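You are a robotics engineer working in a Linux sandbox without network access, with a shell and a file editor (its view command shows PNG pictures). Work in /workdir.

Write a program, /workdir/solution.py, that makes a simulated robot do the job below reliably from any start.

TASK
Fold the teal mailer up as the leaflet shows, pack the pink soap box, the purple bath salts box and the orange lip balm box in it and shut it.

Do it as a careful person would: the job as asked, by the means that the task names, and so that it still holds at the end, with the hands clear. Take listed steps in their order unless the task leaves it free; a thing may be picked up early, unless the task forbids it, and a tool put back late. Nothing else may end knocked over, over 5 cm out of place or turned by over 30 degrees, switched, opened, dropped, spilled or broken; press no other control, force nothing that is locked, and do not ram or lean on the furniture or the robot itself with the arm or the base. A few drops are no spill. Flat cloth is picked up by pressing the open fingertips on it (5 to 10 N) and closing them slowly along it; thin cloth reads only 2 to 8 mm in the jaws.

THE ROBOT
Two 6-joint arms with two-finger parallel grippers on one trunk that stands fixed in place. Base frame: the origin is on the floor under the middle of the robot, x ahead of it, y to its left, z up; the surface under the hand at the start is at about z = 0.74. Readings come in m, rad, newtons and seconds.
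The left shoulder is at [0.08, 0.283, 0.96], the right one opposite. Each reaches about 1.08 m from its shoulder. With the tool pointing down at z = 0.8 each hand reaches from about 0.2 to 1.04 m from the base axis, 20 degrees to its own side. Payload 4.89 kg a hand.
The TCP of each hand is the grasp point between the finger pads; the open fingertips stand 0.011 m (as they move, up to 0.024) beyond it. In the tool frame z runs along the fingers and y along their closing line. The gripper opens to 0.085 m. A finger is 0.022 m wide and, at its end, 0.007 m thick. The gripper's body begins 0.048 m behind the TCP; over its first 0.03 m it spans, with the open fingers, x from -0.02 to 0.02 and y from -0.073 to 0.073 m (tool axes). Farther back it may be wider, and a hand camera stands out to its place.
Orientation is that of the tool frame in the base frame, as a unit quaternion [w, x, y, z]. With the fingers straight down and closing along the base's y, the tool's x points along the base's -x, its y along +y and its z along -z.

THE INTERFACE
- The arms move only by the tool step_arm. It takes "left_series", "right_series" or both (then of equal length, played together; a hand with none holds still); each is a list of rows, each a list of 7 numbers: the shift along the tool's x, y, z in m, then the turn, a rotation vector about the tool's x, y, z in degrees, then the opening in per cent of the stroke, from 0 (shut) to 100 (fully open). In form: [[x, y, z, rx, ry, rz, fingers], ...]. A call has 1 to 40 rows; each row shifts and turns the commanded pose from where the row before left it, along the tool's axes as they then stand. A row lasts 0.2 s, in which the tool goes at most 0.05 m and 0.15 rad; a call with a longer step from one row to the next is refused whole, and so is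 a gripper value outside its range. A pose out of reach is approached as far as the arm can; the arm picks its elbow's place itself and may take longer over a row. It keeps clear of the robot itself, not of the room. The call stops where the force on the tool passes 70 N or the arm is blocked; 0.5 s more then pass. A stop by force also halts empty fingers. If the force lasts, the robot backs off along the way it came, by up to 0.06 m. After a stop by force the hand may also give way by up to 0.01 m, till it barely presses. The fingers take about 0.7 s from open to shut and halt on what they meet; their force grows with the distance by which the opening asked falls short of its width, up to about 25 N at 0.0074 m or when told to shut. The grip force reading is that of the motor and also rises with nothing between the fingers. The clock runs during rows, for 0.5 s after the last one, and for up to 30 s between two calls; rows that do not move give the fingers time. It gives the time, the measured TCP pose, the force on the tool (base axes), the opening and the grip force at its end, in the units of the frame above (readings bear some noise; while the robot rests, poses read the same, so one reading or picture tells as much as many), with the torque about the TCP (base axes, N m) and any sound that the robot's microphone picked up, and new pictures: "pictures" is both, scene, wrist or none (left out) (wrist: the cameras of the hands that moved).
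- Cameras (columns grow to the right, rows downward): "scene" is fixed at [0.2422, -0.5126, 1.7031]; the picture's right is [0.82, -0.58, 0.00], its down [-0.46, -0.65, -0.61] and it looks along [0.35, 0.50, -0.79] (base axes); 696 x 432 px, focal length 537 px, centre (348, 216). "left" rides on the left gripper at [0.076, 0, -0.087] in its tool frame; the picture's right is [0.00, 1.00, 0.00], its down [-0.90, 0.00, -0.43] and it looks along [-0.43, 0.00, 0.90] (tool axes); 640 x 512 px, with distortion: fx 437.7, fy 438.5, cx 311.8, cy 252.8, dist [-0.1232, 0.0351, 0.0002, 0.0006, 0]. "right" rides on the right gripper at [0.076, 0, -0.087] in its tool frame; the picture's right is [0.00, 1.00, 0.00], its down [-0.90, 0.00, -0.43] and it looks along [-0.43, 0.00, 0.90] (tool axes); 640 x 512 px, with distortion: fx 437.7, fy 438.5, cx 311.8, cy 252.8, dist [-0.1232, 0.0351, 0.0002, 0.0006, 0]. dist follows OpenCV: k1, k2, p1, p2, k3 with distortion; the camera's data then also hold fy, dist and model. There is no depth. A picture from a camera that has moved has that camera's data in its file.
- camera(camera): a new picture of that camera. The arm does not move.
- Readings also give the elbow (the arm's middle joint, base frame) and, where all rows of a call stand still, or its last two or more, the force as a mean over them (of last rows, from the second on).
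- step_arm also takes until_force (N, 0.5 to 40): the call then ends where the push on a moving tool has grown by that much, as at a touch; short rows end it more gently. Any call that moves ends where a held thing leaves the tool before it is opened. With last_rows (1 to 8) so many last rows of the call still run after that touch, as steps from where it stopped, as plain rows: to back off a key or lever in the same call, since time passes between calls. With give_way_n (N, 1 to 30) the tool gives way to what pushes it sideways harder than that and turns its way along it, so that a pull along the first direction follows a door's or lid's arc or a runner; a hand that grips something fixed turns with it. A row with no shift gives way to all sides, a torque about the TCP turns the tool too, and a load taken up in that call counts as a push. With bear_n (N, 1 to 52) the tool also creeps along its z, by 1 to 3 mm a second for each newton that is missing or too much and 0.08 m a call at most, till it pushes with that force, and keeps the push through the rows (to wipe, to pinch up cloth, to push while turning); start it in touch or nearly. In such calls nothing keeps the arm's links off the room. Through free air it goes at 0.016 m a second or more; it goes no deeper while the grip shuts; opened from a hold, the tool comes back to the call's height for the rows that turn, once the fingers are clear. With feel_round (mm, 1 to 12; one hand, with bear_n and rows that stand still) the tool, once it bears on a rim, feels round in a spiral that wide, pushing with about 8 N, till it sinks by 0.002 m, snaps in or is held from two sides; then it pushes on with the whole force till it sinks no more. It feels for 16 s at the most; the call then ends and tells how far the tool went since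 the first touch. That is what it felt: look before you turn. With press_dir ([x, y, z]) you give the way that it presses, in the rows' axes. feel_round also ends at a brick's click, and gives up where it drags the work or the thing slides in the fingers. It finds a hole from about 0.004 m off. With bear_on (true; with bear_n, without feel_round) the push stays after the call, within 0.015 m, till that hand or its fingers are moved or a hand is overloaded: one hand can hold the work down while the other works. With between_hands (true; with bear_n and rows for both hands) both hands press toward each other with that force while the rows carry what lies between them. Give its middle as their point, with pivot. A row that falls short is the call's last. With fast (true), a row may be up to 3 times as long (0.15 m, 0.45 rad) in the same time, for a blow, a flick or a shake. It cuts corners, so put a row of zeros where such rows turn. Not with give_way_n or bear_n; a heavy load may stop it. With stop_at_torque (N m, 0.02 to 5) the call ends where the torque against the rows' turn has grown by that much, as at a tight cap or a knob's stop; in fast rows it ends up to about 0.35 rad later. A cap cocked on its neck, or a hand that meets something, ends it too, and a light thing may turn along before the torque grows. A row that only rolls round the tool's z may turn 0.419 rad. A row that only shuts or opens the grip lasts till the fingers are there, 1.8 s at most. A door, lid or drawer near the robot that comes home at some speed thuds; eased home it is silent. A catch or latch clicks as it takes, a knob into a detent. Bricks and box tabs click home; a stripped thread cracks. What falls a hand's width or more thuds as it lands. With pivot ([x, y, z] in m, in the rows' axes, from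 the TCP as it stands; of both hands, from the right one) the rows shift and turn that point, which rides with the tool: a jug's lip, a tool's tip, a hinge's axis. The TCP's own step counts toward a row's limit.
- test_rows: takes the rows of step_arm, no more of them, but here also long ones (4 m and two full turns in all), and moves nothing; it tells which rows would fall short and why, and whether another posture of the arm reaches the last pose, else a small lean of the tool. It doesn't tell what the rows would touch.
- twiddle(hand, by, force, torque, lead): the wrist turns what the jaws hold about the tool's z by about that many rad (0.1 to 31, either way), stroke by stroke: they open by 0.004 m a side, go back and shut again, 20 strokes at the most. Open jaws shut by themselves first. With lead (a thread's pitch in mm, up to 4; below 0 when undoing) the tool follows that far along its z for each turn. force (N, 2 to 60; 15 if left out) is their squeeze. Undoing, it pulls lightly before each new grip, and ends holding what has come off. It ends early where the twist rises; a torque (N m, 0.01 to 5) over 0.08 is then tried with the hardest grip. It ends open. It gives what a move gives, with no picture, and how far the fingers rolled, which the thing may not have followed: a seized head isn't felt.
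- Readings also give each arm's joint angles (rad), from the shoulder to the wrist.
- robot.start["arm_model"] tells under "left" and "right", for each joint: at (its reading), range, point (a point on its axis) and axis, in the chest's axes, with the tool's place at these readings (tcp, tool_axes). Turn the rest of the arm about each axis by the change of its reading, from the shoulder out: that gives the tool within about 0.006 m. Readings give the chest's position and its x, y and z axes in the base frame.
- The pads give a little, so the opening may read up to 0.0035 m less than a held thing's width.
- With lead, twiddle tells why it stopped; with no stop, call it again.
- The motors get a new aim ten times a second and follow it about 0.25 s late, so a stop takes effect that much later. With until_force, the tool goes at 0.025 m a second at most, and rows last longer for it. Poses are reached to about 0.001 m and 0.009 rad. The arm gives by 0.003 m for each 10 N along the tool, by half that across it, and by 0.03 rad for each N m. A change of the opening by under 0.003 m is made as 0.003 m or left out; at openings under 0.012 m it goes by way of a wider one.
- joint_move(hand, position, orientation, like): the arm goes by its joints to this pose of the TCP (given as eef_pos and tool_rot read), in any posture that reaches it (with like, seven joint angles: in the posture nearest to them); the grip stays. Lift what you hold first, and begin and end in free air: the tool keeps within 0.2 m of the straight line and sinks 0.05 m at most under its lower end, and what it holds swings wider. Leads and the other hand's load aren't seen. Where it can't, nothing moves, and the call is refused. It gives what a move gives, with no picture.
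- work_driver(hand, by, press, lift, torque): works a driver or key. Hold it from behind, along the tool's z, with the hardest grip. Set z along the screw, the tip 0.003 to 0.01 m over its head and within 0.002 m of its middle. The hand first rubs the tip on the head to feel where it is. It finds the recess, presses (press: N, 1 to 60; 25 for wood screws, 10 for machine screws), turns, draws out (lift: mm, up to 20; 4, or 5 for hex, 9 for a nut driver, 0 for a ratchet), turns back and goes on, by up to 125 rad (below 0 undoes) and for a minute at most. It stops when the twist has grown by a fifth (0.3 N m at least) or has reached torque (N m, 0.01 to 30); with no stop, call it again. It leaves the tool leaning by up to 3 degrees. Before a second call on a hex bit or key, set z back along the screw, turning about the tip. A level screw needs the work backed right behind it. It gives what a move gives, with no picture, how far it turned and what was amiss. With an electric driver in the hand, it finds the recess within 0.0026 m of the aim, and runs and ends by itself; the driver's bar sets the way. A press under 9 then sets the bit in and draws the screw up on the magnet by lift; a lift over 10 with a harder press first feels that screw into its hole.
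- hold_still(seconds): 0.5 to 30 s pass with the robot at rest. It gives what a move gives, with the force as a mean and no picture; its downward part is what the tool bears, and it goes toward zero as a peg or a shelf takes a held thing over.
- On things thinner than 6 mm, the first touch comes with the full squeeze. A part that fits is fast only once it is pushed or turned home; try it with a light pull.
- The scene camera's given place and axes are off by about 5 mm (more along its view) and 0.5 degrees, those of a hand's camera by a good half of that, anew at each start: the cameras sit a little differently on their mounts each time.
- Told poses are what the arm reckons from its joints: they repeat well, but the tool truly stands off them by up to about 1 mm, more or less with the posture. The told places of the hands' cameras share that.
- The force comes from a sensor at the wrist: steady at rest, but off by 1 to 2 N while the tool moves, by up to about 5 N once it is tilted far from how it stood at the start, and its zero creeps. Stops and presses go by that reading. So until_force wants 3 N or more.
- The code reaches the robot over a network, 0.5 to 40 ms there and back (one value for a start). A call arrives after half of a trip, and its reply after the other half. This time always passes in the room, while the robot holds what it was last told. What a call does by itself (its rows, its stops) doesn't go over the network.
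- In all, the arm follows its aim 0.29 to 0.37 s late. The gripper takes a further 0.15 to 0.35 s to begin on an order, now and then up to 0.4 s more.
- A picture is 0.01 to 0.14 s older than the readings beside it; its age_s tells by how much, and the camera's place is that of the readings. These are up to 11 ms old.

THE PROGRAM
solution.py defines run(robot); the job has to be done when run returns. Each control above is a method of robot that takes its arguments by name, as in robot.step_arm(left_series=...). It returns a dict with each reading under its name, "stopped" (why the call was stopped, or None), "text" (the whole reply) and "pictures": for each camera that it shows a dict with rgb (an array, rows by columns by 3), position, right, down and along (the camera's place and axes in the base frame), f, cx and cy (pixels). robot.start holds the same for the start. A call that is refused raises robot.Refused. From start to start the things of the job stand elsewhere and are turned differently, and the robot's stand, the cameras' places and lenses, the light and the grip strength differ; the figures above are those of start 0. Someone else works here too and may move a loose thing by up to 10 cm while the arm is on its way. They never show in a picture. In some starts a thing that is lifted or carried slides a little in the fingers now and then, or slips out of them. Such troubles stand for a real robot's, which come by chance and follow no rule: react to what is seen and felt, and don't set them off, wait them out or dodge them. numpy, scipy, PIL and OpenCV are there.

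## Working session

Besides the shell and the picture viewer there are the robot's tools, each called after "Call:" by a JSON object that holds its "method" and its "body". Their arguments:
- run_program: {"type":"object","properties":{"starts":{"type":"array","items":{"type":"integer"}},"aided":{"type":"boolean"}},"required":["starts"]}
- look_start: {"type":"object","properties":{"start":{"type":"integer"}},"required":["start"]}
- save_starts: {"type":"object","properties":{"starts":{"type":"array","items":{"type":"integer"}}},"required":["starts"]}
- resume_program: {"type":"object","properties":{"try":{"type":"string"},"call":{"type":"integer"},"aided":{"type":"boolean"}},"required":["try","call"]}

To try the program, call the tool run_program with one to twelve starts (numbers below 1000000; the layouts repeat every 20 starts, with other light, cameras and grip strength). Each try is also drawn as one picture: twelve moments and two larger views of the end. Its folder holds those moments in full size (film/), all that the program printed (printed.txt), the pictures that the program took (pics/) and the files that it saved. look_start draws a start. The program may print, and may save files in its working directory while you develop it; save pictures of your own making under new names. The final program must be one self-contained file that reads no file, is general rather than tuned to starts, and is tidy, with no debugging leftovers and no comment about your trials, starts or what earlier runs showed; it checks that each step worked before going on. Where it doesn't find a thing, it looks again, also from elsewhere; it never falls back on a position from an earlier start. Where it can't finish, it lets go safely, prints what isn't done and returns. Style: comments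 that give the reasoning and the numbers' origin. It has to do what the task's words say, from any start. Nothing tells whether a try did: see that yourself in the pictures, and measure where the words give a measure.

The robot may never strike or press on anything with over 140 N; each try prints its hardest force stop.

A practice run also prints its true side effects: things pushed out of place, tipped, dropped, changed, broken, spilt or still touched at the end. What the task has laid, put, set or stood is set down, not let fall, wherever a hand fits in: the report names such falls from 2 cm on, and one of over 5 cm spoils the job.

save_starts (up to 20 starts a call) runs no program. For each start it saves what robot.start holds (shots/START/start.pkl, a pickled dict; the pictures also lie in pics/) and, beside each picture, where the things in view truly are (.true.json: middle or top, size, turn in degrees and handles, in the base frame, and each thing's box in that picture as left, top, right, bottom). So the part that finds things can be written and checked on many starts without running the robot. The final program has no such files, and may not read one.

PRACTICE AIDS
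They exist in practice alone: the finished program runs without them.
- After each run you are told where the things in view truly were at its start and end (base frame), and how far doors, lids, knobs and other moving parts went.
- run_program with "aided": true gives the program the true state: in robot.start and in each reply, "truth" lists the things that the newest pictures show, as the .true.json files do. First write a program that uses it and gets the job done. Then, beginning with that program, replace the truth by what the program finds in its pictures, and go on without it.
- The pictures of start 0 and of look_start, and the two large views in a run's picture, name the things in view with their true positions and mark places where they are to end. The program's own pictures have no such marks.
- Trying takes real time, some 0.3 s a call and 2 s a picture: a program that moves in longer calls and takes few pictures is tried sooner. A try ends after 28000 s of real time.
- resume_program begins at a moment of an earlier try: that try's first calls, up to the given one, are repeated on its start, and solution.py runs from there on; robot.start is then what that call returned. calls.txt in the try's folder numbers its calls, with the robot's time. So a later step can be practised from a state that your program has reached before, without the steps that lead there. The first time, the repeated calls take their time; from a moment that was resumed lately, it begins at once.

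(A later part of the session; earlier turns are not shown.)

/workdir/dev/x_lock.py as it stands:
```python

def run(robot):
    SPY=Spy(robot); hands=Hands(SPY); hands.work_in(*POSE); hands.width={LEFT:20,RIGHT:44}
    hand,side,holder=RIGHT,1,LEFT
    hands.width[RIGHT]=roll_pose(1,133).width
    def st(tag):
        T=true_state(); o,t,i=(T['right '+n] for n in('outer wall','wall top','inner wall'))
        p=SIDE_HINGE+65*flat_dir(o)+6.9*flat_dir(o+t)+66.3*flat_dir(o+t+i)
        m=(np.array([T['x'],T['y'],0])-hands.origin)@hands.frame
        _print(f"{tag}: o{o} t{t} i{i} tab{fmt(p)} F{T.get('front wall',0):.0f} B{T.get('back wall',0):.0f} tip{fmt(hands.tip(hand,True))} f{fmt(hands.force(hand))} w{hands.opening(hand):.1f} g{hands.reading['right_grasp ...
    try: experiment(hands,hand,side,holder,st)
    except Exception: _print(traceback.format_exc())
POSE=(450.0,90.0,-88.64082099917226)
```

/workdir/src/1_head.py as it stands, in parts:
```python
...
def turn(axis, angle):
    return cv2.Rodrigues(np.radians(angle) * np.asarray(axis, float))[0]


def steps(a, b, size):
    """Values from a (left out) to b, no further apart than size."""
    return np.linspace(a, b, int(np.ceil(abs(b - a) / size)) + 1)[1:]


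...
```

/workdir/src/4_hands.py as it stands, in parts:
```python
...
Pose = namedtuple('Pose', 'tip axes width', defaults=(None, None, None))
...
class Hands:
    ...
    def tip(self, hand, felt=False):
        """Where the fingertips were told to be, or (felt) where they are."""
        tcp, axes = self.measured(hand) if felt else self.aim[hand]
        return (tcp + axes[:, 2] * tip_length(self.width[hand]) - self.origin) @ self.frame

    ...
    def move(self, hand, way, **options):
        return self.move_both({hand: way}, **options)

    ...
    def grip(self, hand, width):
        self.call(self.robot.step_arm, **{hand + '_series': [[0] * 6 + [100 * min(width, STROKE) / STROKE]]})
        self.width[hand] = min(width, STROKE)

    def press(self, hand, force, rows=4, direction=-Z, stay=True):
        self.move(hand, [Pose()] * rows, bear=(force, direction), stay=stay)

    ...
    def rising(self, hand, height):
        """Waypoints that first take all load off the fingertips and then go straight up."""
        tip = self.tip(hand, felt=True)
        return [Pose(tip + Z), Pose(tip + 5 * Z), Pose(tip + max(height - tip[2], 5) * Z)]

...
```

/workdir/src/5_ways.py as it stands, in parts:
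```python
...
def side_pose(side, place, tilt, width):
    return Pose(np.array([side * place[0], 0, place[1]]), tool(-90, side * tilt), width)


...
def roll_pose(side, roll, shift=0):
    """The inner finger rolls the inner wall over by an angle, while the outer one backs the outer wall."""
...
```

Call:
{"method": "resume_program", "body": {"try": "055_start19", "call": 173, "aided": true}}

```text
start 19: the program ran to its end; ended at 397 s after 13 calls; force stops 0; side effects: gift left back ear is still touched; gift right side is still touched; gift right roll is still touched; gift right inner is still touched; gift left front ear is still touched; gift left dust is still touched; picture: runs/057_start19/film.png
truly, at the start (base frame, m): teal mailer middle [0.442, 0.231, 0.741], turned -87.0 degrees; pink soap box middle [0.66, 0.445, 0.75], turned 78.0 degrees; teal mailer inside top [0.446, 0.232, 0.743], turned -87.0 degrees; purple bath salts box middle [0.641, 0.035, 0.749], turned -85.0 degrees; orange lip balm box middle [0.652, -0.165, 0.749], turned -42.0 degrees; teal mailer left lid wing middle [0.613, 0.347, 0.741], turned to 0.0 degrees (shut 90.0, open 0.0); teal mailer left back ear middle [0.523, 0.351, 0.741], turned to 0.0 degrees (shut 90.0, open 0.0); teal mailer right lid wing middle [0.625, 0.136, 0.741], turned to 0.0 degrees (shut 90.0, open 0.0); teal mailer right inner wall middle [0.454, 0.034, 0.741], turned to 0.0 degrees (shut 90.0, open 0.0); teal mailer right back ear middle [0.536, 0.121, 0.741], turned to 0.0 degrees (shut 90.0, open 0.0); teal mailer right wall top middle [0.452, 0.07, 0.741], turned to 0.0 degrees (shut 90.0, open 0.0); teal mailer left wall top middle [0.433, 0.393, 0.741], turned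 to 0.0 degrees (shut 90.0, open 0.0); teal mailer left inner wall middle [0.431, 0.428, 0.741], turned to 0.0 degrees (shut 90.0, open 0.0); teal mailer left outer wall middle [0.435, 0.357, 0.741], turned to -0.0 degrees (shut 90.0, open 0.0); teal mailer lid middle [0.619, 0.241, 0.741], turned to -0.0 degrees (shut 90.0, open 0.0); mailer leaflet middle [0.877, -0.288, 0.873], turned -89.0 degrees
truly, at the end (base frame, m): teal mailer middle [0.454, 0.089, 0.741], turned -86.0 degrees; pink soap box middle [0.66, 0.445, 0.75], turned 78.0 degrees; teal mailer inside top [0.458, 0.09, 0.743], turned -86.0 degrees; purple bath salts box middle [0.82, 0.04, 0.749], turned -85.0 degrees; orange lip balm box middle [0.652, -0.165, 0.749], turned -42.0 degrees; teal mailer right outer wall middle [0.46, -0.004, 0.774], turned to 89.9 degrees (shut 90.0, open 0.0); teal mailer right inner wall middle [0.459, 0.003, 0.777], turned to 108.7 degrees (shut 90.0, open 0.0); teal mailer right front ear middle [0.429, -0.003, 0.772], turned to 89.5 degrees (shut 90.0, open 0.0); teal mailer right wall top middle [0.46, -0.001, 0.808], turned to 69.6 degrees (shut 90.0, open 0.0); teal mailer right back ear middle [0.49, 0.001, 0.772], turned to 89.5 degrees (shut 90.0, open 0.0); teal mailer left front ear middle [0.416, 0.181, 0.772], turned to 79.5 degrees (shut 90.0, open 0.0); teal mailer left back ear middle [0.478, 0.186, 0.772], turned to 77.9 degrees (shut 90.0, open 0.0); teal mailer left outer wall middle [0.445, 0.215, 0.742], turned to 0.0 degrees (shut 90.0, open 0.0); teal mailer left lid wing middle [0.505, 0.199, 0.861], turned to -2.3 degrees (shut 90.0, open 0.0); teal mailer left wall top middle [0.443, 0.251, 0.742], turned to -0.0 degrees (shut 90.0,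 open 0.0); teal mailer front wall middle [0.398, 0.086, 0.774], turned to 91.3 degrees (shut 90.0, open 0.0)
truly, parts that move: teal mailer left lid wing turns from 90 (shut) to 0 (open) degrees: 0 at the start, -2.3 to 0 on the way, -2.3 at the end; teal mailer left back ear turns from 90 (shut) to 0 (open) degrees: 0 at the start, 0 to 79.5 on the way, 77.9 at the end; teal mailer right lid wing turns from 90 (shut) to 0 (open) degrees: 0 at the start, 0 to 0 on the way, 0 at the end; teal mailer right inner wall turns from 90 (shut) to 0 (open) degrees: 0 at the start, 0 to 128.4 on the way, 108.7 at the end; teal mailer right back ear turns from 90 (shut) to 0 (open) degrees: 0 at the start, 0 to 90.2 on the way, 89.5 at the end; teal mailer right wall top turns from 90 (shut) to 0 (open) degrees: 0 at the start, 0 to 69.6 on the way, 69.6 at the end; teal mailer left wall top turns from 90 (shut) to 0 (open) degrees: 0 at the start, 0 to 0 on the way, -0 at the end; teal mailer left inner wall turns from 90 (shut) to 0 (open) degrees: 0 at the start, 0 to 0 on the way, 0 at the end
start: o86.7 t13.8 i118.2 tab(44.0 31.7) F92 B92 tip(74.0 -0.0 36.8) f(0.3 0.7 0.2) w43.5 g0.7 M(-1.0 0.0) 0.5 
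w15: o90.5 t40.9 i128.4 tab(76.4 6.4) F91 B91 tip(85.8 -0.2 22.9) f(-5.3 1.0 0.6) w16.5 g6.5 M(0.0 0.0) 0.5 
lean: o90.4 t44.8 i126.0 tab(77.8 5.8) F91 B91 tip(87.9 9.0 25.0) f(0.7 -3.9 2.7) w15.9 g3.9 M(1.1 4.0) 2.6 
p30: o90.4 t47.5 i124.8 tab(79.3 5.4) F91 B91 tip(87.7 9.8 15.1) f(5.9 -2.3 31.4) w15.9 g6.5 M(1.1 4.0) 2.6 
p45: o90.4 t49.4 i123.4 tab(79.7 5.1) F91 B91 tip(87.7 8.9 14.0) f(7.0 -1.4 43.9) w15.9 g6.0 M(1.1 4.0) 2.6 
grip12: o90.4 t49.9 i123.8 tab(80.7 5.0) F91 B91 tip(88.3 8.7 13.7) f(7.7 -1.4 42.4) w15.3 g13.7 M(1.1 4.0) 2.6 
  p48: o90.4 t50.7 i123.3 tab(81.0 4.8) F91 B91 tip(88.3 8.5 13.5) f(10.5 -0.3 47.1) w14.7 g11.5 M(1.1 4.0) 2.6 
grip6: o90.4 t58.5 i120.6 tab(86.4 3.8) F91 B91 tip(90.6 8.8 13.0) f(16.5 -2.9 48.0) w10.5 g18.2 M(1.1 4.0) 2.6 
  p48: o90.4 t60.3 i119.3 tab(86.8 3.6) F91 B91 tip(90.7 8.9 12.9) f(16.7 -2.9 47.4) w9.9 g17.5 M(1.1 4.0) 2.6 
grip14: o90.3 t67.1 i108.2 tab(81.5 3.0) F91 B91 tip(88.4 8.7 12.3) f(13.4 -4.4 44.4) w14.4 g1.7 M(1.1 4.0) 2.6 
  p48: o90.1 t68.9 i105.8 tab(80.7 2.9) F91 B91 tip(88.2 8.7 12.1) f(12.9 -1.7 48.7) w14.7 g0.8 M(1.1 4.0) 2.6 
grip6: o89.9 t69.4 i108.7 tab(84.6 2.7) F91 B91 tip(89.5 8.7 12.0) f(15.3 0.2 50.6) w11.7 g24.8 M(1.1 4.0) 2.6 
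  p48: o89.9 t69.6 i108.7 tab(84.9 2.6) F91 B91 tip(89.7 8.7 12.0) f(14.1 -0.0 47.5) w11.7 g22.2 M(1.1 4.0) 2.6
```

```bash
cd /workdir; for r in 041 042 043; do echo $r; grep -E "Lt=" runs/${r}_start19/log.txt | tail -7 | sed -E 's/ (F|B|lid|LFe|RFe|LBe|RBe|Ro|Rt|Ri|flap)=-?[0-9]+//g' | cut -c1-200; done; for r in 036 037 038 039; do echo $r;  grep -E "Rt=" runs/${r}_start19/log.txt | tail -6 | sed -E 's/ (F|B|lid|LFe|RFe|LBe|RBe|flap)=-?[0-9]+//g; s/L\([^)]*\) F\([^)]*\)( w[0-9.]+)?//' | cut -c1-150; done
```

```text
041
[16] lift: 362s L(-232.1 0.7 15.8) F(-5.9 -0.4 0.0) | M(0 0 1) y-0 Lt=7 Li=7
[17] lift: 364s L(-222.7 0.7 38.1) F(-5.5 -0.6 1.4) | M(0 0 1) y-0 Lt=19 Li=15
[18] lift: 366s L(-207.9 0.8 54.1) F(-3.1 -0.2 1.1) | M(0 0 1) y-0 Lt=30 Li=24
[19] rel: 368s L(-244.1 -0.3 5.1) F(0.4 -0.3 0.5) | M(0 0 1) y-0 Lt=9 Li=6
[20] raise: 375s L(-97.6 0.3 108.1) F(-1.5 -1.0 0.7) | M(4 -0 1) y-0 Lo=72 Lt=24 Li=17
[21] roll: 380s L(-70.9 0.7 47.3) F(-0.3 -0.2 1.6) w57.9 | M(4 -0 1) y-0 Lo=90 Lt=83 Li=21
[22] roll: 382s L(-77.2 0.9 32.2) F(1.0 -0.8 2.9) w38.4 | M(4 -0 1) y-0 Lt=98 Li=44
042
[1] start: 382s L(-81.1 1.0 32.3) F(1.0 -0.8 2.9) w38.4 R(27.9 -2.1 5.4) F(7.8 -3.7 33.4) w25.5 | M(0 0 1) y0 Lt=98 Li=44
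[6] roll: 389s L(-84.5 -0.3 23.2) F(3.9 -2.2 3.5) w22.8 R(27.6 -2.0 5.4) F(7.4 -3.2 33.4) w25.5 | M(-1 1 1) y0 Lt=96 Li=66
[7] roll: 391s L(-85.3 -0.4 23.8) F(7.5 -2.2 5.4) w21.3 R(27.6 -2.0 5.4) F(6.5 -3.2 33.5) w25.5 | M(-1 1 1) y0 Lt=90 Li=75
043
[1] start: 391s L(-84.5 -1.5 23.8) F(7.5 -2.2 5.4) w21.3 R(28.5 -3.1 5.4) F(6.5 -3.2 33.5) w25.5 | M(0 0 1) y0 Lo=89 Lt=90 Li=75
[3] close: 394s L(-86.9 -1.0 24.2) F(9.3 -3.7 8.3) w18.0 R(28.2 -2.8 5.5) F(4.6 -2.3 32.8) w25.2 | M(0 0 1) y0 Lt=80 Li=89
[4] pinch: 395s L(-91.0 -1.0 24.5) F(2.9 -6.0 11.4) w9.3 R(28.0 -2.9 5.5) F(4.5 -0.9 34.9) w25.5 | M(-1 0 1) y0 Lt=72 Li=109
[6] lean: 398s L(-91.5 10.4 22.6) F(0.7 -0.9 1.4) w15.3 R(28.0 -2.9 5.5) F(4.7 -1.4 35.4) w25.5 | M(-1 0 1) y0 Lt=79 Li=100
[8] down: 402s L(-90.8 9.4 11.5) F(0.7 -4.9 47.3) w9.3 | M(-1 0 1) y0 Lt=95 Li=86
036
[5] down: 307s R(91.5 21.6 24.7) F(-1.2 -0.6 7.0) w13.5 | M(4 6 1) y4 Rt=49
[6] down: 308s R(91.7 21.3 21.2) F(1.1 0.7 6.2) w13.5 | M(4 6 1) y4 Rt=51 Ri=124
[7] down: 309s R(92.1 21.5 17.7) F(2.1 1.7 6.8) w13.2 | M(4 6 1) y4 Rt=53
[9] down: 313s R(92.2 21.4 15.3) F(9.2 -4.2 5.3) w12.3 | M(4 6 1) y4 Rt=58 Ri=119
[12] open: 317s R(89.9 21.7 24.0) F(0.1 -0.9 -1.5) w30.3 | M(4 6 4) y4 t1 Rt=45
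[14] up: 320s  R(89.5 22.1 114.3) F(-0.5 0.0 -1.4) w30.3 | M(4 6 1) y4 Ro=51 Rt=32 Ri=79
037
[1] start: 314s  R(89.6 9.6 15.4) F(8.4 -4.2 5.6) w12.3 | M(0 0 1) y0 Ro=90 Rt=58 Ri=119 Lw=-4
[4] down: 320s R(89.0 9.1 13.7) F(12.8 -5.6 31.1) w13.2 | M(0 0 1) y0 Rt=61 Ri=115
[5] down: 322s R(89.1 8.9 13.2) F(10.7 -5.8 39.6) w13.2 | M(0 0 1) y0 Rt=64 Ri=112
[8] open: 326s R(89.1 9.6 14.0) F(10.5 -1.8 25.6) w29.7 | M(0 0 1) y0 Rt=67 Ri=105
[10] up: 329s  R(86.7 10.5 94.2) F(-0.2 -0.1 -1.3) w29.7 | M(1 1 1) y0 Ro=51 Rt=37 Ri=78 Lw=-1
038
[4] down: 319s R(90.3 9.9 15.0) F(8.5 -2.1 12.7) w10.5 | M(0 0 1) y0 Rt=60
[6] down: 323s R(90.6 10.1 14.4) F(8.1 -3.3 29.0) w10.8 | M(0 0 1) y0 Rt=61 Ri=119
[7] down: 324s R(90.4 9.8 13.8) F(9.0 -3.7 39.1) w10.8 | M(0 0 1) y0 Rt=64 Ri=116
[8] down: 326s R(90.3 9.7 13.4) F(11.2 -6.5 49.4) w10.8 | M(0 0 1) y0 Rt=66 Ri=114
[10] open: 329s R(90.6 8.2 14.7) F(0.9 0.6 1.3) w30.3 | M(0 0 1) y0 Rt=60 Ri=110
[12] up: 332s  R(88.6 11.0 98.5) F(-0.4 -0.2 -1.4) w30.3 | M(1 -0 1) y0 Ro=51 Rt=36 Ri=78 Lw=-1
039
[1] start: 314s  R(89.6 9.6 15.4) F(8.4 -4.2 5.6) w12.3 | M(0 0 1) y0 Ro=90 Rt=58 Ri=119 Lw=-4
[8] look: 321s  R(90.3 11.9 15.8) F(2.3 3.3 -0.4) w9.6 | M(-0 6 1) y-3 Rt=59 Ri=120
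[10] down: 326s R(90.3 12.1 15.6) F(6.7 0.4 35.4) w9.6 | M(-0 6 1) y-3 Rt=61 Ri=118
[11] down: 328s R(90.3 12.0 14.6) F(8.0 -0.9 49.5) w9.6 | M(-0 6 1) y-3 Rt=69 Ri=111
```

```bash
cd /workdir; cat > dev/e1.py <<'E'
def experiment(hands,hand,side,holder,st):
    def lean(p,a): return Pose(p.tip+10*a/32*V, turn(U,a)@p.axes, p.width)
    hands.move(hand,[lean(roll_pose(side,a),np.interp(a,(133,160),(0,32))) for a in steps(133,172,3)]+[lean(side_pose(side,(88,24),0,13),32),lean(side_pose(side,(90,24),0,5),32),Pose()]); st('pinch')
    hands.press(hand,30,rows=8); st('p30')
    hands.press(hand,50,rows=6); st('p50')
    hands.press(hand,50,rows=6); st('p50')
    for w,f in ((12.5,50),(5,25),(13,25),(5,25),(5,50)):
        if hands.clicked: break
        hands.press(hand,f,rows=5); st(f'  p{f}')
        hands.grip(hand,w); st(f'grip{w}')
    hands.press(hand,50,rows=6); st('p50')
E
cat dev/x_lock.py dev/e1.py > /tmp/x.py; dev/mk override extra=/tmp/x.py
```

```text
(no output)
```

Call:
{"method": "resume_program", "body": {"try": "055_start19", "call": 173, "aided": true}}

```text
start 19: the program ran to its end; ended at 401 s after 15 calls; force stops 0; side effects: gift left back ear is still touched; gift right side is still touched; gift right roll is still touched; gift right inner is still touched; gift left front ear is still touched; gift left dust is still touched; picture: runs/058_start19/film.png
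truly, at the start (base frame, m): teal mailer middle [0.442, 0.231, 0.741], turned -87.0 degrees; pink soap box middle [0.66, 0.445, 0.75], turned 78.0 degrees; teal mailer inside top [0.446, 0.232, 0.743], turned -87.0 degrees; purple bath salts box middle [0.641, 0.035, 0.749], turned -85.0 degrees; orange lip balm box middle [0.652, -0.165, 0.749], turned -42.0 degrees; teal mailer left lid wing middle [0.613, 0.347, 0.741], turned to 0.0 degrees (shut 90.0, open 0.0); teal mailer left back ear middle [0.523, 0.351, 0.741], turned to 0.0 degrees (shut 90.0, open 0.0); teal mailer right lid wing middle [0.625, 0.136, 0.741], turned to 0.0 degrees (shut 90.0, open 0.0); teal mailer right inner wall middle [0.454, 0.034, 0.741], turned to 0.0 degrees (shut 90.0, open 0.0); teal mailer right back ear middle [0.536, 0.121, 0.741], turned to 0.0 degrees (shut 90.0, open 0.0); teal mailer right wall top middle [0.452, 0.07, 0.741], turned to 0.0 degrees (shut 90.0, open 0.0); teal mailer left wall top middle [0.433, 0.393, 0.741], turned to 0.0 degrees (shut 90.0, open 0.0); teal mailer left inner wall middle [0.431, 0.428, 0.741], turned to 0.0 degrees (shut 90.0, open 0.0); teal mailer left outer wall middle [0.435, 0.357, 0.741], turned to -0.0 degrees (shut 90.0, open 0.0); teal mailer lid middle [0.619, 0.241, 0.741], turned to -0.0 degrees (shut 90.0, open 0.0); mailer leaflet middle [0.877, -0.288, 0.873], turned -89.0 degrees
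truly, at the end (base frame, m): teal mailer middle [0.451, 0.09, 0.741], turned -87.0 degrees; pink soap box middle [0.66, 0.445, 0.75], turned 78.0 degrees; teal mailer inside top [0.455, 0.09, 0.743], turned -87.0 degrees; purple bath salts box middle [0.82, 0.04, 0.749], turned -85.0 degrees; orange lip balm box middle [0.652, -0.165, 0.749], turned -42.0 degrees; teal mailer right outer wall middle [0.455, -0.003, 0.774], turned to 89.9 degrees (shut 90.0, open 0.0); teal mailer right inner wall middle [0.455, 0.003, 0.777], turned to 109.7 degrees (shut 90.0, open 0.0); teal mailer right front ear middle [0.425, -0.001, 0.772], turned to 89.5 degrees (shut 90.0, open 0.0); teal mailer right wall top middle [0.455, 0.0, 0.808], turned to 70.4 degrees (shut 90.0, open 0.0); teal mailer right back ear middle [0.486, 0.002, 0.772], turned to 89.5 degrees (shut 90.0, open 0.0); teal mailer left front ear middle [0.416, 0.183, 0.772], turned to 80.5 degrees (shut 90.0, open 0.0); teal mailer left back ear middle [0.478, 0.186, 0.772], turned to 78.4 degrees (shut 90.0, open 0.0); teal mailer left outer wall middle [0.446, 0.216, 0.742], turned to 0.0 degrees (shut 90.0, open 0.0); teal mailer left lid wing middle [0.505, 0.199, 0.861], turned to -1.2 degrees (shut 90.0, open 0.0); teal mailer left wall top middle [0.444, 0.252, 0.742], turned to -0.0 degrees (shut 90.0, open 0.0); teal mailer front wall middle [0.396, 0.088, 0.774], turned to 91.3 degrees (shut 90.0, open 0.0)
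truly, parts that move: teal mailer left lid wing turns from 90 (shut) to 0 (open) degrees: 0 at the start, -1.2 to 0 on the way, -1.2 at the end; teal mailer left back ear turns from 90 (shut) to 0 (open) degrees: 0 at the start, 0 to 79.5 on the way, 78.4 at the end; teal mailer right lid wing turns from 90 (shut) to 0 (open) degrees: 0 at the start, 0 to 0 on the way, 0 at the end; teal mailer right inner wall turns from 90 (shut) to 0 (open) degrees: 0 at the start, 0 to 124.2 on the way, 109.7 at the end; teal mailer right back ear turns from 90 (shut) to 0 (open) degrees: 0 at the start, 0 to 90 on the way, 89.5 at the end; teal mailer right wall top turns from 90 (shut) to 0 (open) degrees: 0 at the start, 0 to 71 on the way, 70.4 at the end; teal mailer left wall top turns from 90 (shut) to 0 (open) degrees: 0 at the start, 0 to 0 on the way, -0 at the end; teal mailer left inner wall turns from 90 (shut) to 0 (open) degrees: 0 at the start, 0 to 0 on the way, 0 at the end
pinch: o90.5 t54.2 i124.2 tab(85.8 4.2) F91 B91 tip(89.2 9.6 23.4) f(-1.3 -2.7 -0.4) w9.9 g19.6 M(0.0 1.0) 1.3 
p30: o90.4 t59.5 i120.0 tab(86.8 3.7) F91 B91 tip(89.8 10.8 16.2) f(4.2 -3.4 28.5) w9.6 g16.5 M(0.0 1.0) 1.3 
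p50: o90.0 t68.2 i111.8 tab(86.9 2.8) F91 B91 tip(89.7 10.6 14.3) f(6.8 -3.7 48.7) w9.6 g17.7 M(0.0 1.0) 1.3 
p50: o90.0 t69.2 i110.8 tab(86.8 2.7) F91 B91 tip(89.6 10.5 14.0) f(6.8 -3.2 49.0) w9.6 g17.6 M(0.0 1.0) 1.3 
  p50: o90.0 t69.8 i110.3 tab(86.9 2.6) F91 B91 tip(89.7 10.0 13.5) f(6.9 -1.2 49.1) w9.6 g18.1 M(0.0 1.0) 1.3 
grip12.5: o89.8 t71.0 i108.1 tab(85.7 2.5) F91 B91 tip(88.7 8.6 12.2) f(5.9 -4.3 46.4) w12.9 g0.1 M(0.0 1.0) 1.3 
  p25: o89.8 t71.0 i108.0 tab(85.6 2.5) F91 B91 tip(89.2 9.4 12.8) f(2.8 -2.8 26.1) w12.9 g0.1 M(0.0 1.0) 1.3 
grip5: o89.9 t70.9 i109.2 tab(86.9 2.5) F91 B91 tip(89.8 9.3 12.8) f(5.0 -2.2 26.1) w9.6 g30.7 M(0.0 1.0) 1.3 
  p25: o89.9 t70.6 i109.5 tab(86.9 2.5) F91 B91 tip(89.7 9.3 12.9) f(4.7 -2.3 23.1) w9.6 g31.3 M(0.0 1.0) 1.3 
grip13: o89.9 t70.1 i109.0 tab(85.8 2.6) F91 B91 tip(89.4 9.7 13.2) f(4.8 -2.2 25.5) w13.2 g0.1 M(0.0 1.0) 1.3 
  p25: o89.8 t70.3 i108.8 tab(85.8 2.6) F91 B91 tip(89.3 9.7 13.1) f(5.2 -0.5 24.9) w13.2 g0.0 M(0.0 1.0) 1.3 
grip5: o89.9 t70.5 i109.6 tab(86.9 2.5) F91 B91 tip(89.7 9.5 12.9) f(4.8 -1.2 25.1) w9.6 g17.1 M(0.0 1.0) 1.3 
  p50: o89.9 t70.4 i109.7 tab(86.9 2.5) F91 B91 tip(89.6 9.5 12.9) f(8.2 -4.6 49.7) w9.6 g18.0 M(0.0 1.0) 1.3 
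grip5: o89.9 t70.4 i109.7 tab(86.9 2.5) F91 B91 tip(89.6 9.5 12.9) f(8.2 -4.6 50.2) w9.6 g17.5 M(0.0 1.0) 1.3 
p50: o89.9 t70.4 i109.7 tab(86.9 2.5) F91 B91 tip(89.6 9.5 12.9) f(8.2 -4.6 50.1) w9.6 g17.8 M(0.0 1.0) 1.3
```

```bash
cd /workdir
cat > dev/e1.py <<'E'
def experiment(hands,hand,side,holder,st):
    def lean(p,a): return Pose(p.tip+10*a/32*V, turn(U,a)@p.axes, p.width)
    hands.move(hand,[lean(roll_pose(side,a),np.interp(a,(133,160),(0,32))) for a in steps(133,172,3)]+[lean(side_pose(side,(88,24),0,13),32),lean(side_pose(side,(90,24),0,5),32),Pose()]); st('pinch')
    hands.move(holder, hands.rising(holder, 100) + [Pose(np.array([-170 * side, -40, 180]))]); st('away')
    for k in range(3):
        hands.grip(hand,13); st('loose')
        hands.grip(hand,5); st('pinch')
        for f in (30,40,50,50):
            hands.press(hand,f,rows=6); st(f'  p{f}')
            if hands.clicked: break
        if hands.clicked: break
        hands.move(hand, [Pose(hands.tip(hand, felt=True) + 3*Z)]); st('unload')
    hands.press(hand,50,rows=6); st('p50')
    hands.move(hand, [Pose(hands.tip(hand, felt=True) + 3*Z)]); st('unload')
    hands.grip(hand,24); st('open')
    hands.move(hand,[side_pose(side,(88,28),0,24),side_pose(side,(88,90),0,24)]); st('out')
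E
cat dev/x_lock.py dev/e1.py > /tmp/x.py; dev/mk override extra=/tmp/x.py
```

```text
(no output)
```

Call:
{"method": "resume_program", "body": {"try": "055_start19", "call": 173, "aided": true}}

```text
start 19: the program ran to its end; ended at 396 s after 12 calls; force stops 0; side effects: none; picture: runs/059_start19/film.png
truly, at the start (base frame, m): teal mailer middle [0.442, 0.231, 0.741], turned -87.0 degrees; pink soap box middle [0.66, 0.445, 0.75], turned 78.0 degrees; teal mailer inside top [0.446, 0.232, 0.743], turned -87.0 degrees; purple bath salts box middle [0.641, 0.035, 0.749], turned -85.0 degrees; orange lip balm box middle [0.652, -0.165, 0.749], turned -42.0 degrees; teal mailer left lid wing middle [0.613, 0.347, 0.741], turned to 0.0 degrees (shut 90.0, open 0.0); teal mailer left back ear middle [0.523, 0.351, 0.741], turned to 0.0 degrees (shut 90.0, open 0.0); teal mailer right lid wing middle [0.625, 0.136, 0.741], turned to 0.0 degrees (shut 90.0, open 0.0); teal mailer right inner wall middle [0.454, 0.034, 0.741], turned to 0.0 degrees (shut 90.0, open 0.0); teal mailer right back ear middle [0.536, 0.121, 0.741], turned to 0.0 degrees (shut 90.0, open 0.0); teal mailer right wall top middle [0.452, 0.07, 0.741], turned to 0.0 degrees (shut 90.0, open 0.0); teal mailer left wall top middle [0.433, 0.393, 0.741], turned to 0.0 degrees (shut 90.0, open 0.0); teal mailer left inner wall middle [0.431, 0.428, 0.741], turned to 0.0 degrees (shut 90.0, open 0.0); teal mailer left outer wall middle [0.435, 0.357, 0.741], turned to -0.0 degrees (shut 90.0, open 0.0); teal mailer lid middle [0.619, 0.241, 0.741], turned to -0.0 degrees (shut 90.0, open 0.0); mailer leaflet middle [0.877, -0.288, 0.873], turned -89.0 degrees
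truly, at the end (base frame, m): teal mailer middle [0.452, 0.087, 0.741], turned -86.0 degrees; teal mailer inside top [0.456, 0.087, 0.743], turned -86.0 degrees; purple bath salts box middle [0.82, 0.04, 0.749], turned -85.0 degrees; teal mailer right wall top middle [0.457, -0.003, 0.807], turned to 87.4 degrees (shut 90.0, open 0.0); teal mailer right lid wing middle [0.515, -0.015, 0.862], turned to -1.2 degrees (shut 90.0, open 0.0); teal mailer right inner wall middle [0.457, 0.001, 0.775], turned to 91.9 degrees (shut 90.0, open 0.0); teal mailer right outer wall middle [0.458, -0.006, 0.774], turned to 89.6 degrees (shut 90.0, open 0.0); teal mailer right front ear middle [0.426, -0.005, 0.772], turned to 89.5 degrees (shut 90.0, open 0.0); teal mailer right back ear middle [0.488, -0.001, 0.772], turned to 89.5 degrees (shut 90.0, open 0.0); teal mailer lid middle [0.508, 0.091, 0.861], turned to -1.4 degrees (shut 90.0, open 0.0); teal mailer front wall middle [0.396, 0.084, 0.774], turned to 90.8 degrees (shut 90.0, open 0.0); teal mailer back wall middle [0.507, 0.091, 0.774], turned to 90.8 degrees (shut 90.0, open 0.0); teal mailer left lid wing middle [0.501, 0.197, 0.862], turned to -1.4 degrees (shut 90.0, open 0.0); teal mailer tuck flap middle [0.501, 0.09, 0.944], turned to 15.3 degrees (shut 90.0, open 0.0); teal mailer left front ear middle [0.414, 0.18, 0.772], turned to 78.8 degrees (shut 90.0, open 0.0); teal mailer left back ear middle [0.477, 0.184, 0.772], turned to 77.3 degrees (shut 90.0, open 0.0)
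truly, parts that move: teal mailer left lid wing turns from 90 (shut) to 0 (open) degrees: 0 at the start, -1.4 to 0 on the way, -1.4 at the end; teal mailer left back ear turns from 90 (shut) to 0 (open) degrees: 0 at the start, 0 to 79.5 on the way, 77.3 at the end; teal mailer right lid wing turns from 90 (shut) to 0 (open) degrees: 0 at the start, -1.2 to 0 on the way, -1.2 at the end; teal mailer right inner wall turns from 90 (shut) to 0 (open) degrees: 0 at the start, 0 to 126.8 on the way, 91.9 at the end; teal mailer right back ear turns from 90 (shut) to 0 (open) degrees: 0 at the start, 0 to 90.1 on the way, 89.5 at the end; teal mailer right wall top turns from 90 (shut) to 0 (open) degrees: 0 at the start, 0 to 88.5 on the way, 87.4 at the end; teal mailer left wall top turns from 90 (shut) to 0 (open) degrees: 0 at the start, 0 to 0 on the way, -0 at the end; teal mailer left inner wall turns from 90 (shut) to 0 (open) degrees: 0 at the start, 0 to 0 on the way, 0 at the end
pinch: o90.5 t49.6 i126.8 tab(83.9 4.7) F91 B91 tip(88.6 9.6 23.5) f(-3.7 -1.8 -0.5) w11.1 g26.6 M(0.0 1.0) 1.6 
away: o90.4 t58.2 i121.3 tab(86.8 3.8) F91 B91 tip(89.7 9.9 23.4) f(-0.1 -0.5 -0.8) w9.3 g17.7 M(0.1 4.0) 0.5 
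loose: o90.4 t52.0 i122.1 tab(81.0 4.7) F91 B91 tip(89.6 9.8 23.4) f(-0.5 -0.4 -0.7) w13.5 g1.4 M(2.1 3.0) 0.5 
pinch: o90.5 t57.4 i122.1 tab(86.9 3.9) F91 B91 tip(89.7 9.7 23.4) f(0.2 -0.0 -1.0) w9.3 g23.3 M(0.1 3.0) 0.5 
  p30: o90.4 t60.2 i119.4 tab(86.8 3.6) F91 B91 tip(89.5 10.3 21.1) f(5.1 -3.4 26.9) w9.3 g23.1 M(0.1 4.0) 0.5 
  p40: o90.0 t70.2 i109.9 tab(86.9 2.5) F91 B91 tip(89.7 10.7 15.3) f(6.8 -3.5 37.8) w9.3 g23.4 M(0.1 4.0) 0.5 
  p50: o89.7 t86.1 i94.3 tab(86.9 0.7) F91 B91 tip(89.3 10.7 13.1) f(7.9 -4.0 48.9) w9.6 g24.1 M(0.1 4.0) 0.5 CLICK
p50: o89.7 t88.3 i92.2 tab(87.0 0.4) F91 B91 tip(89.3 10.6 12.8) f(8.0 -4.1 48.8) w9.6 g23.7 M(-0.9 4.0) 0.5 CLICK
unload: o89.6 t88.5 i91.9 tab(86.9 0.4) F91 B91 tip(91.0 6.3 12.6) f(-0.6 -1.0 6.6) w9.6 g24.1 M(1.0 -1.0) 0.8 CLICK
open: o89.6 t87.4 i91.9 tab(85.6 0.6) F91 B91 tip(91.3 5.8 13.2) f(-0.2 0.6 1.1) w24.3 g0.1 M(1.0 -1.0) 0.8 CLICK
out: o89.6 t87.4 i91.9 tab(85.6 0.6) F91 B91 tip(90.2 -5.1 84.9) f(0.4 0.5 -0.3) w24.3 g0.1 M(3.0 1.9) 2.4 CLICK
```

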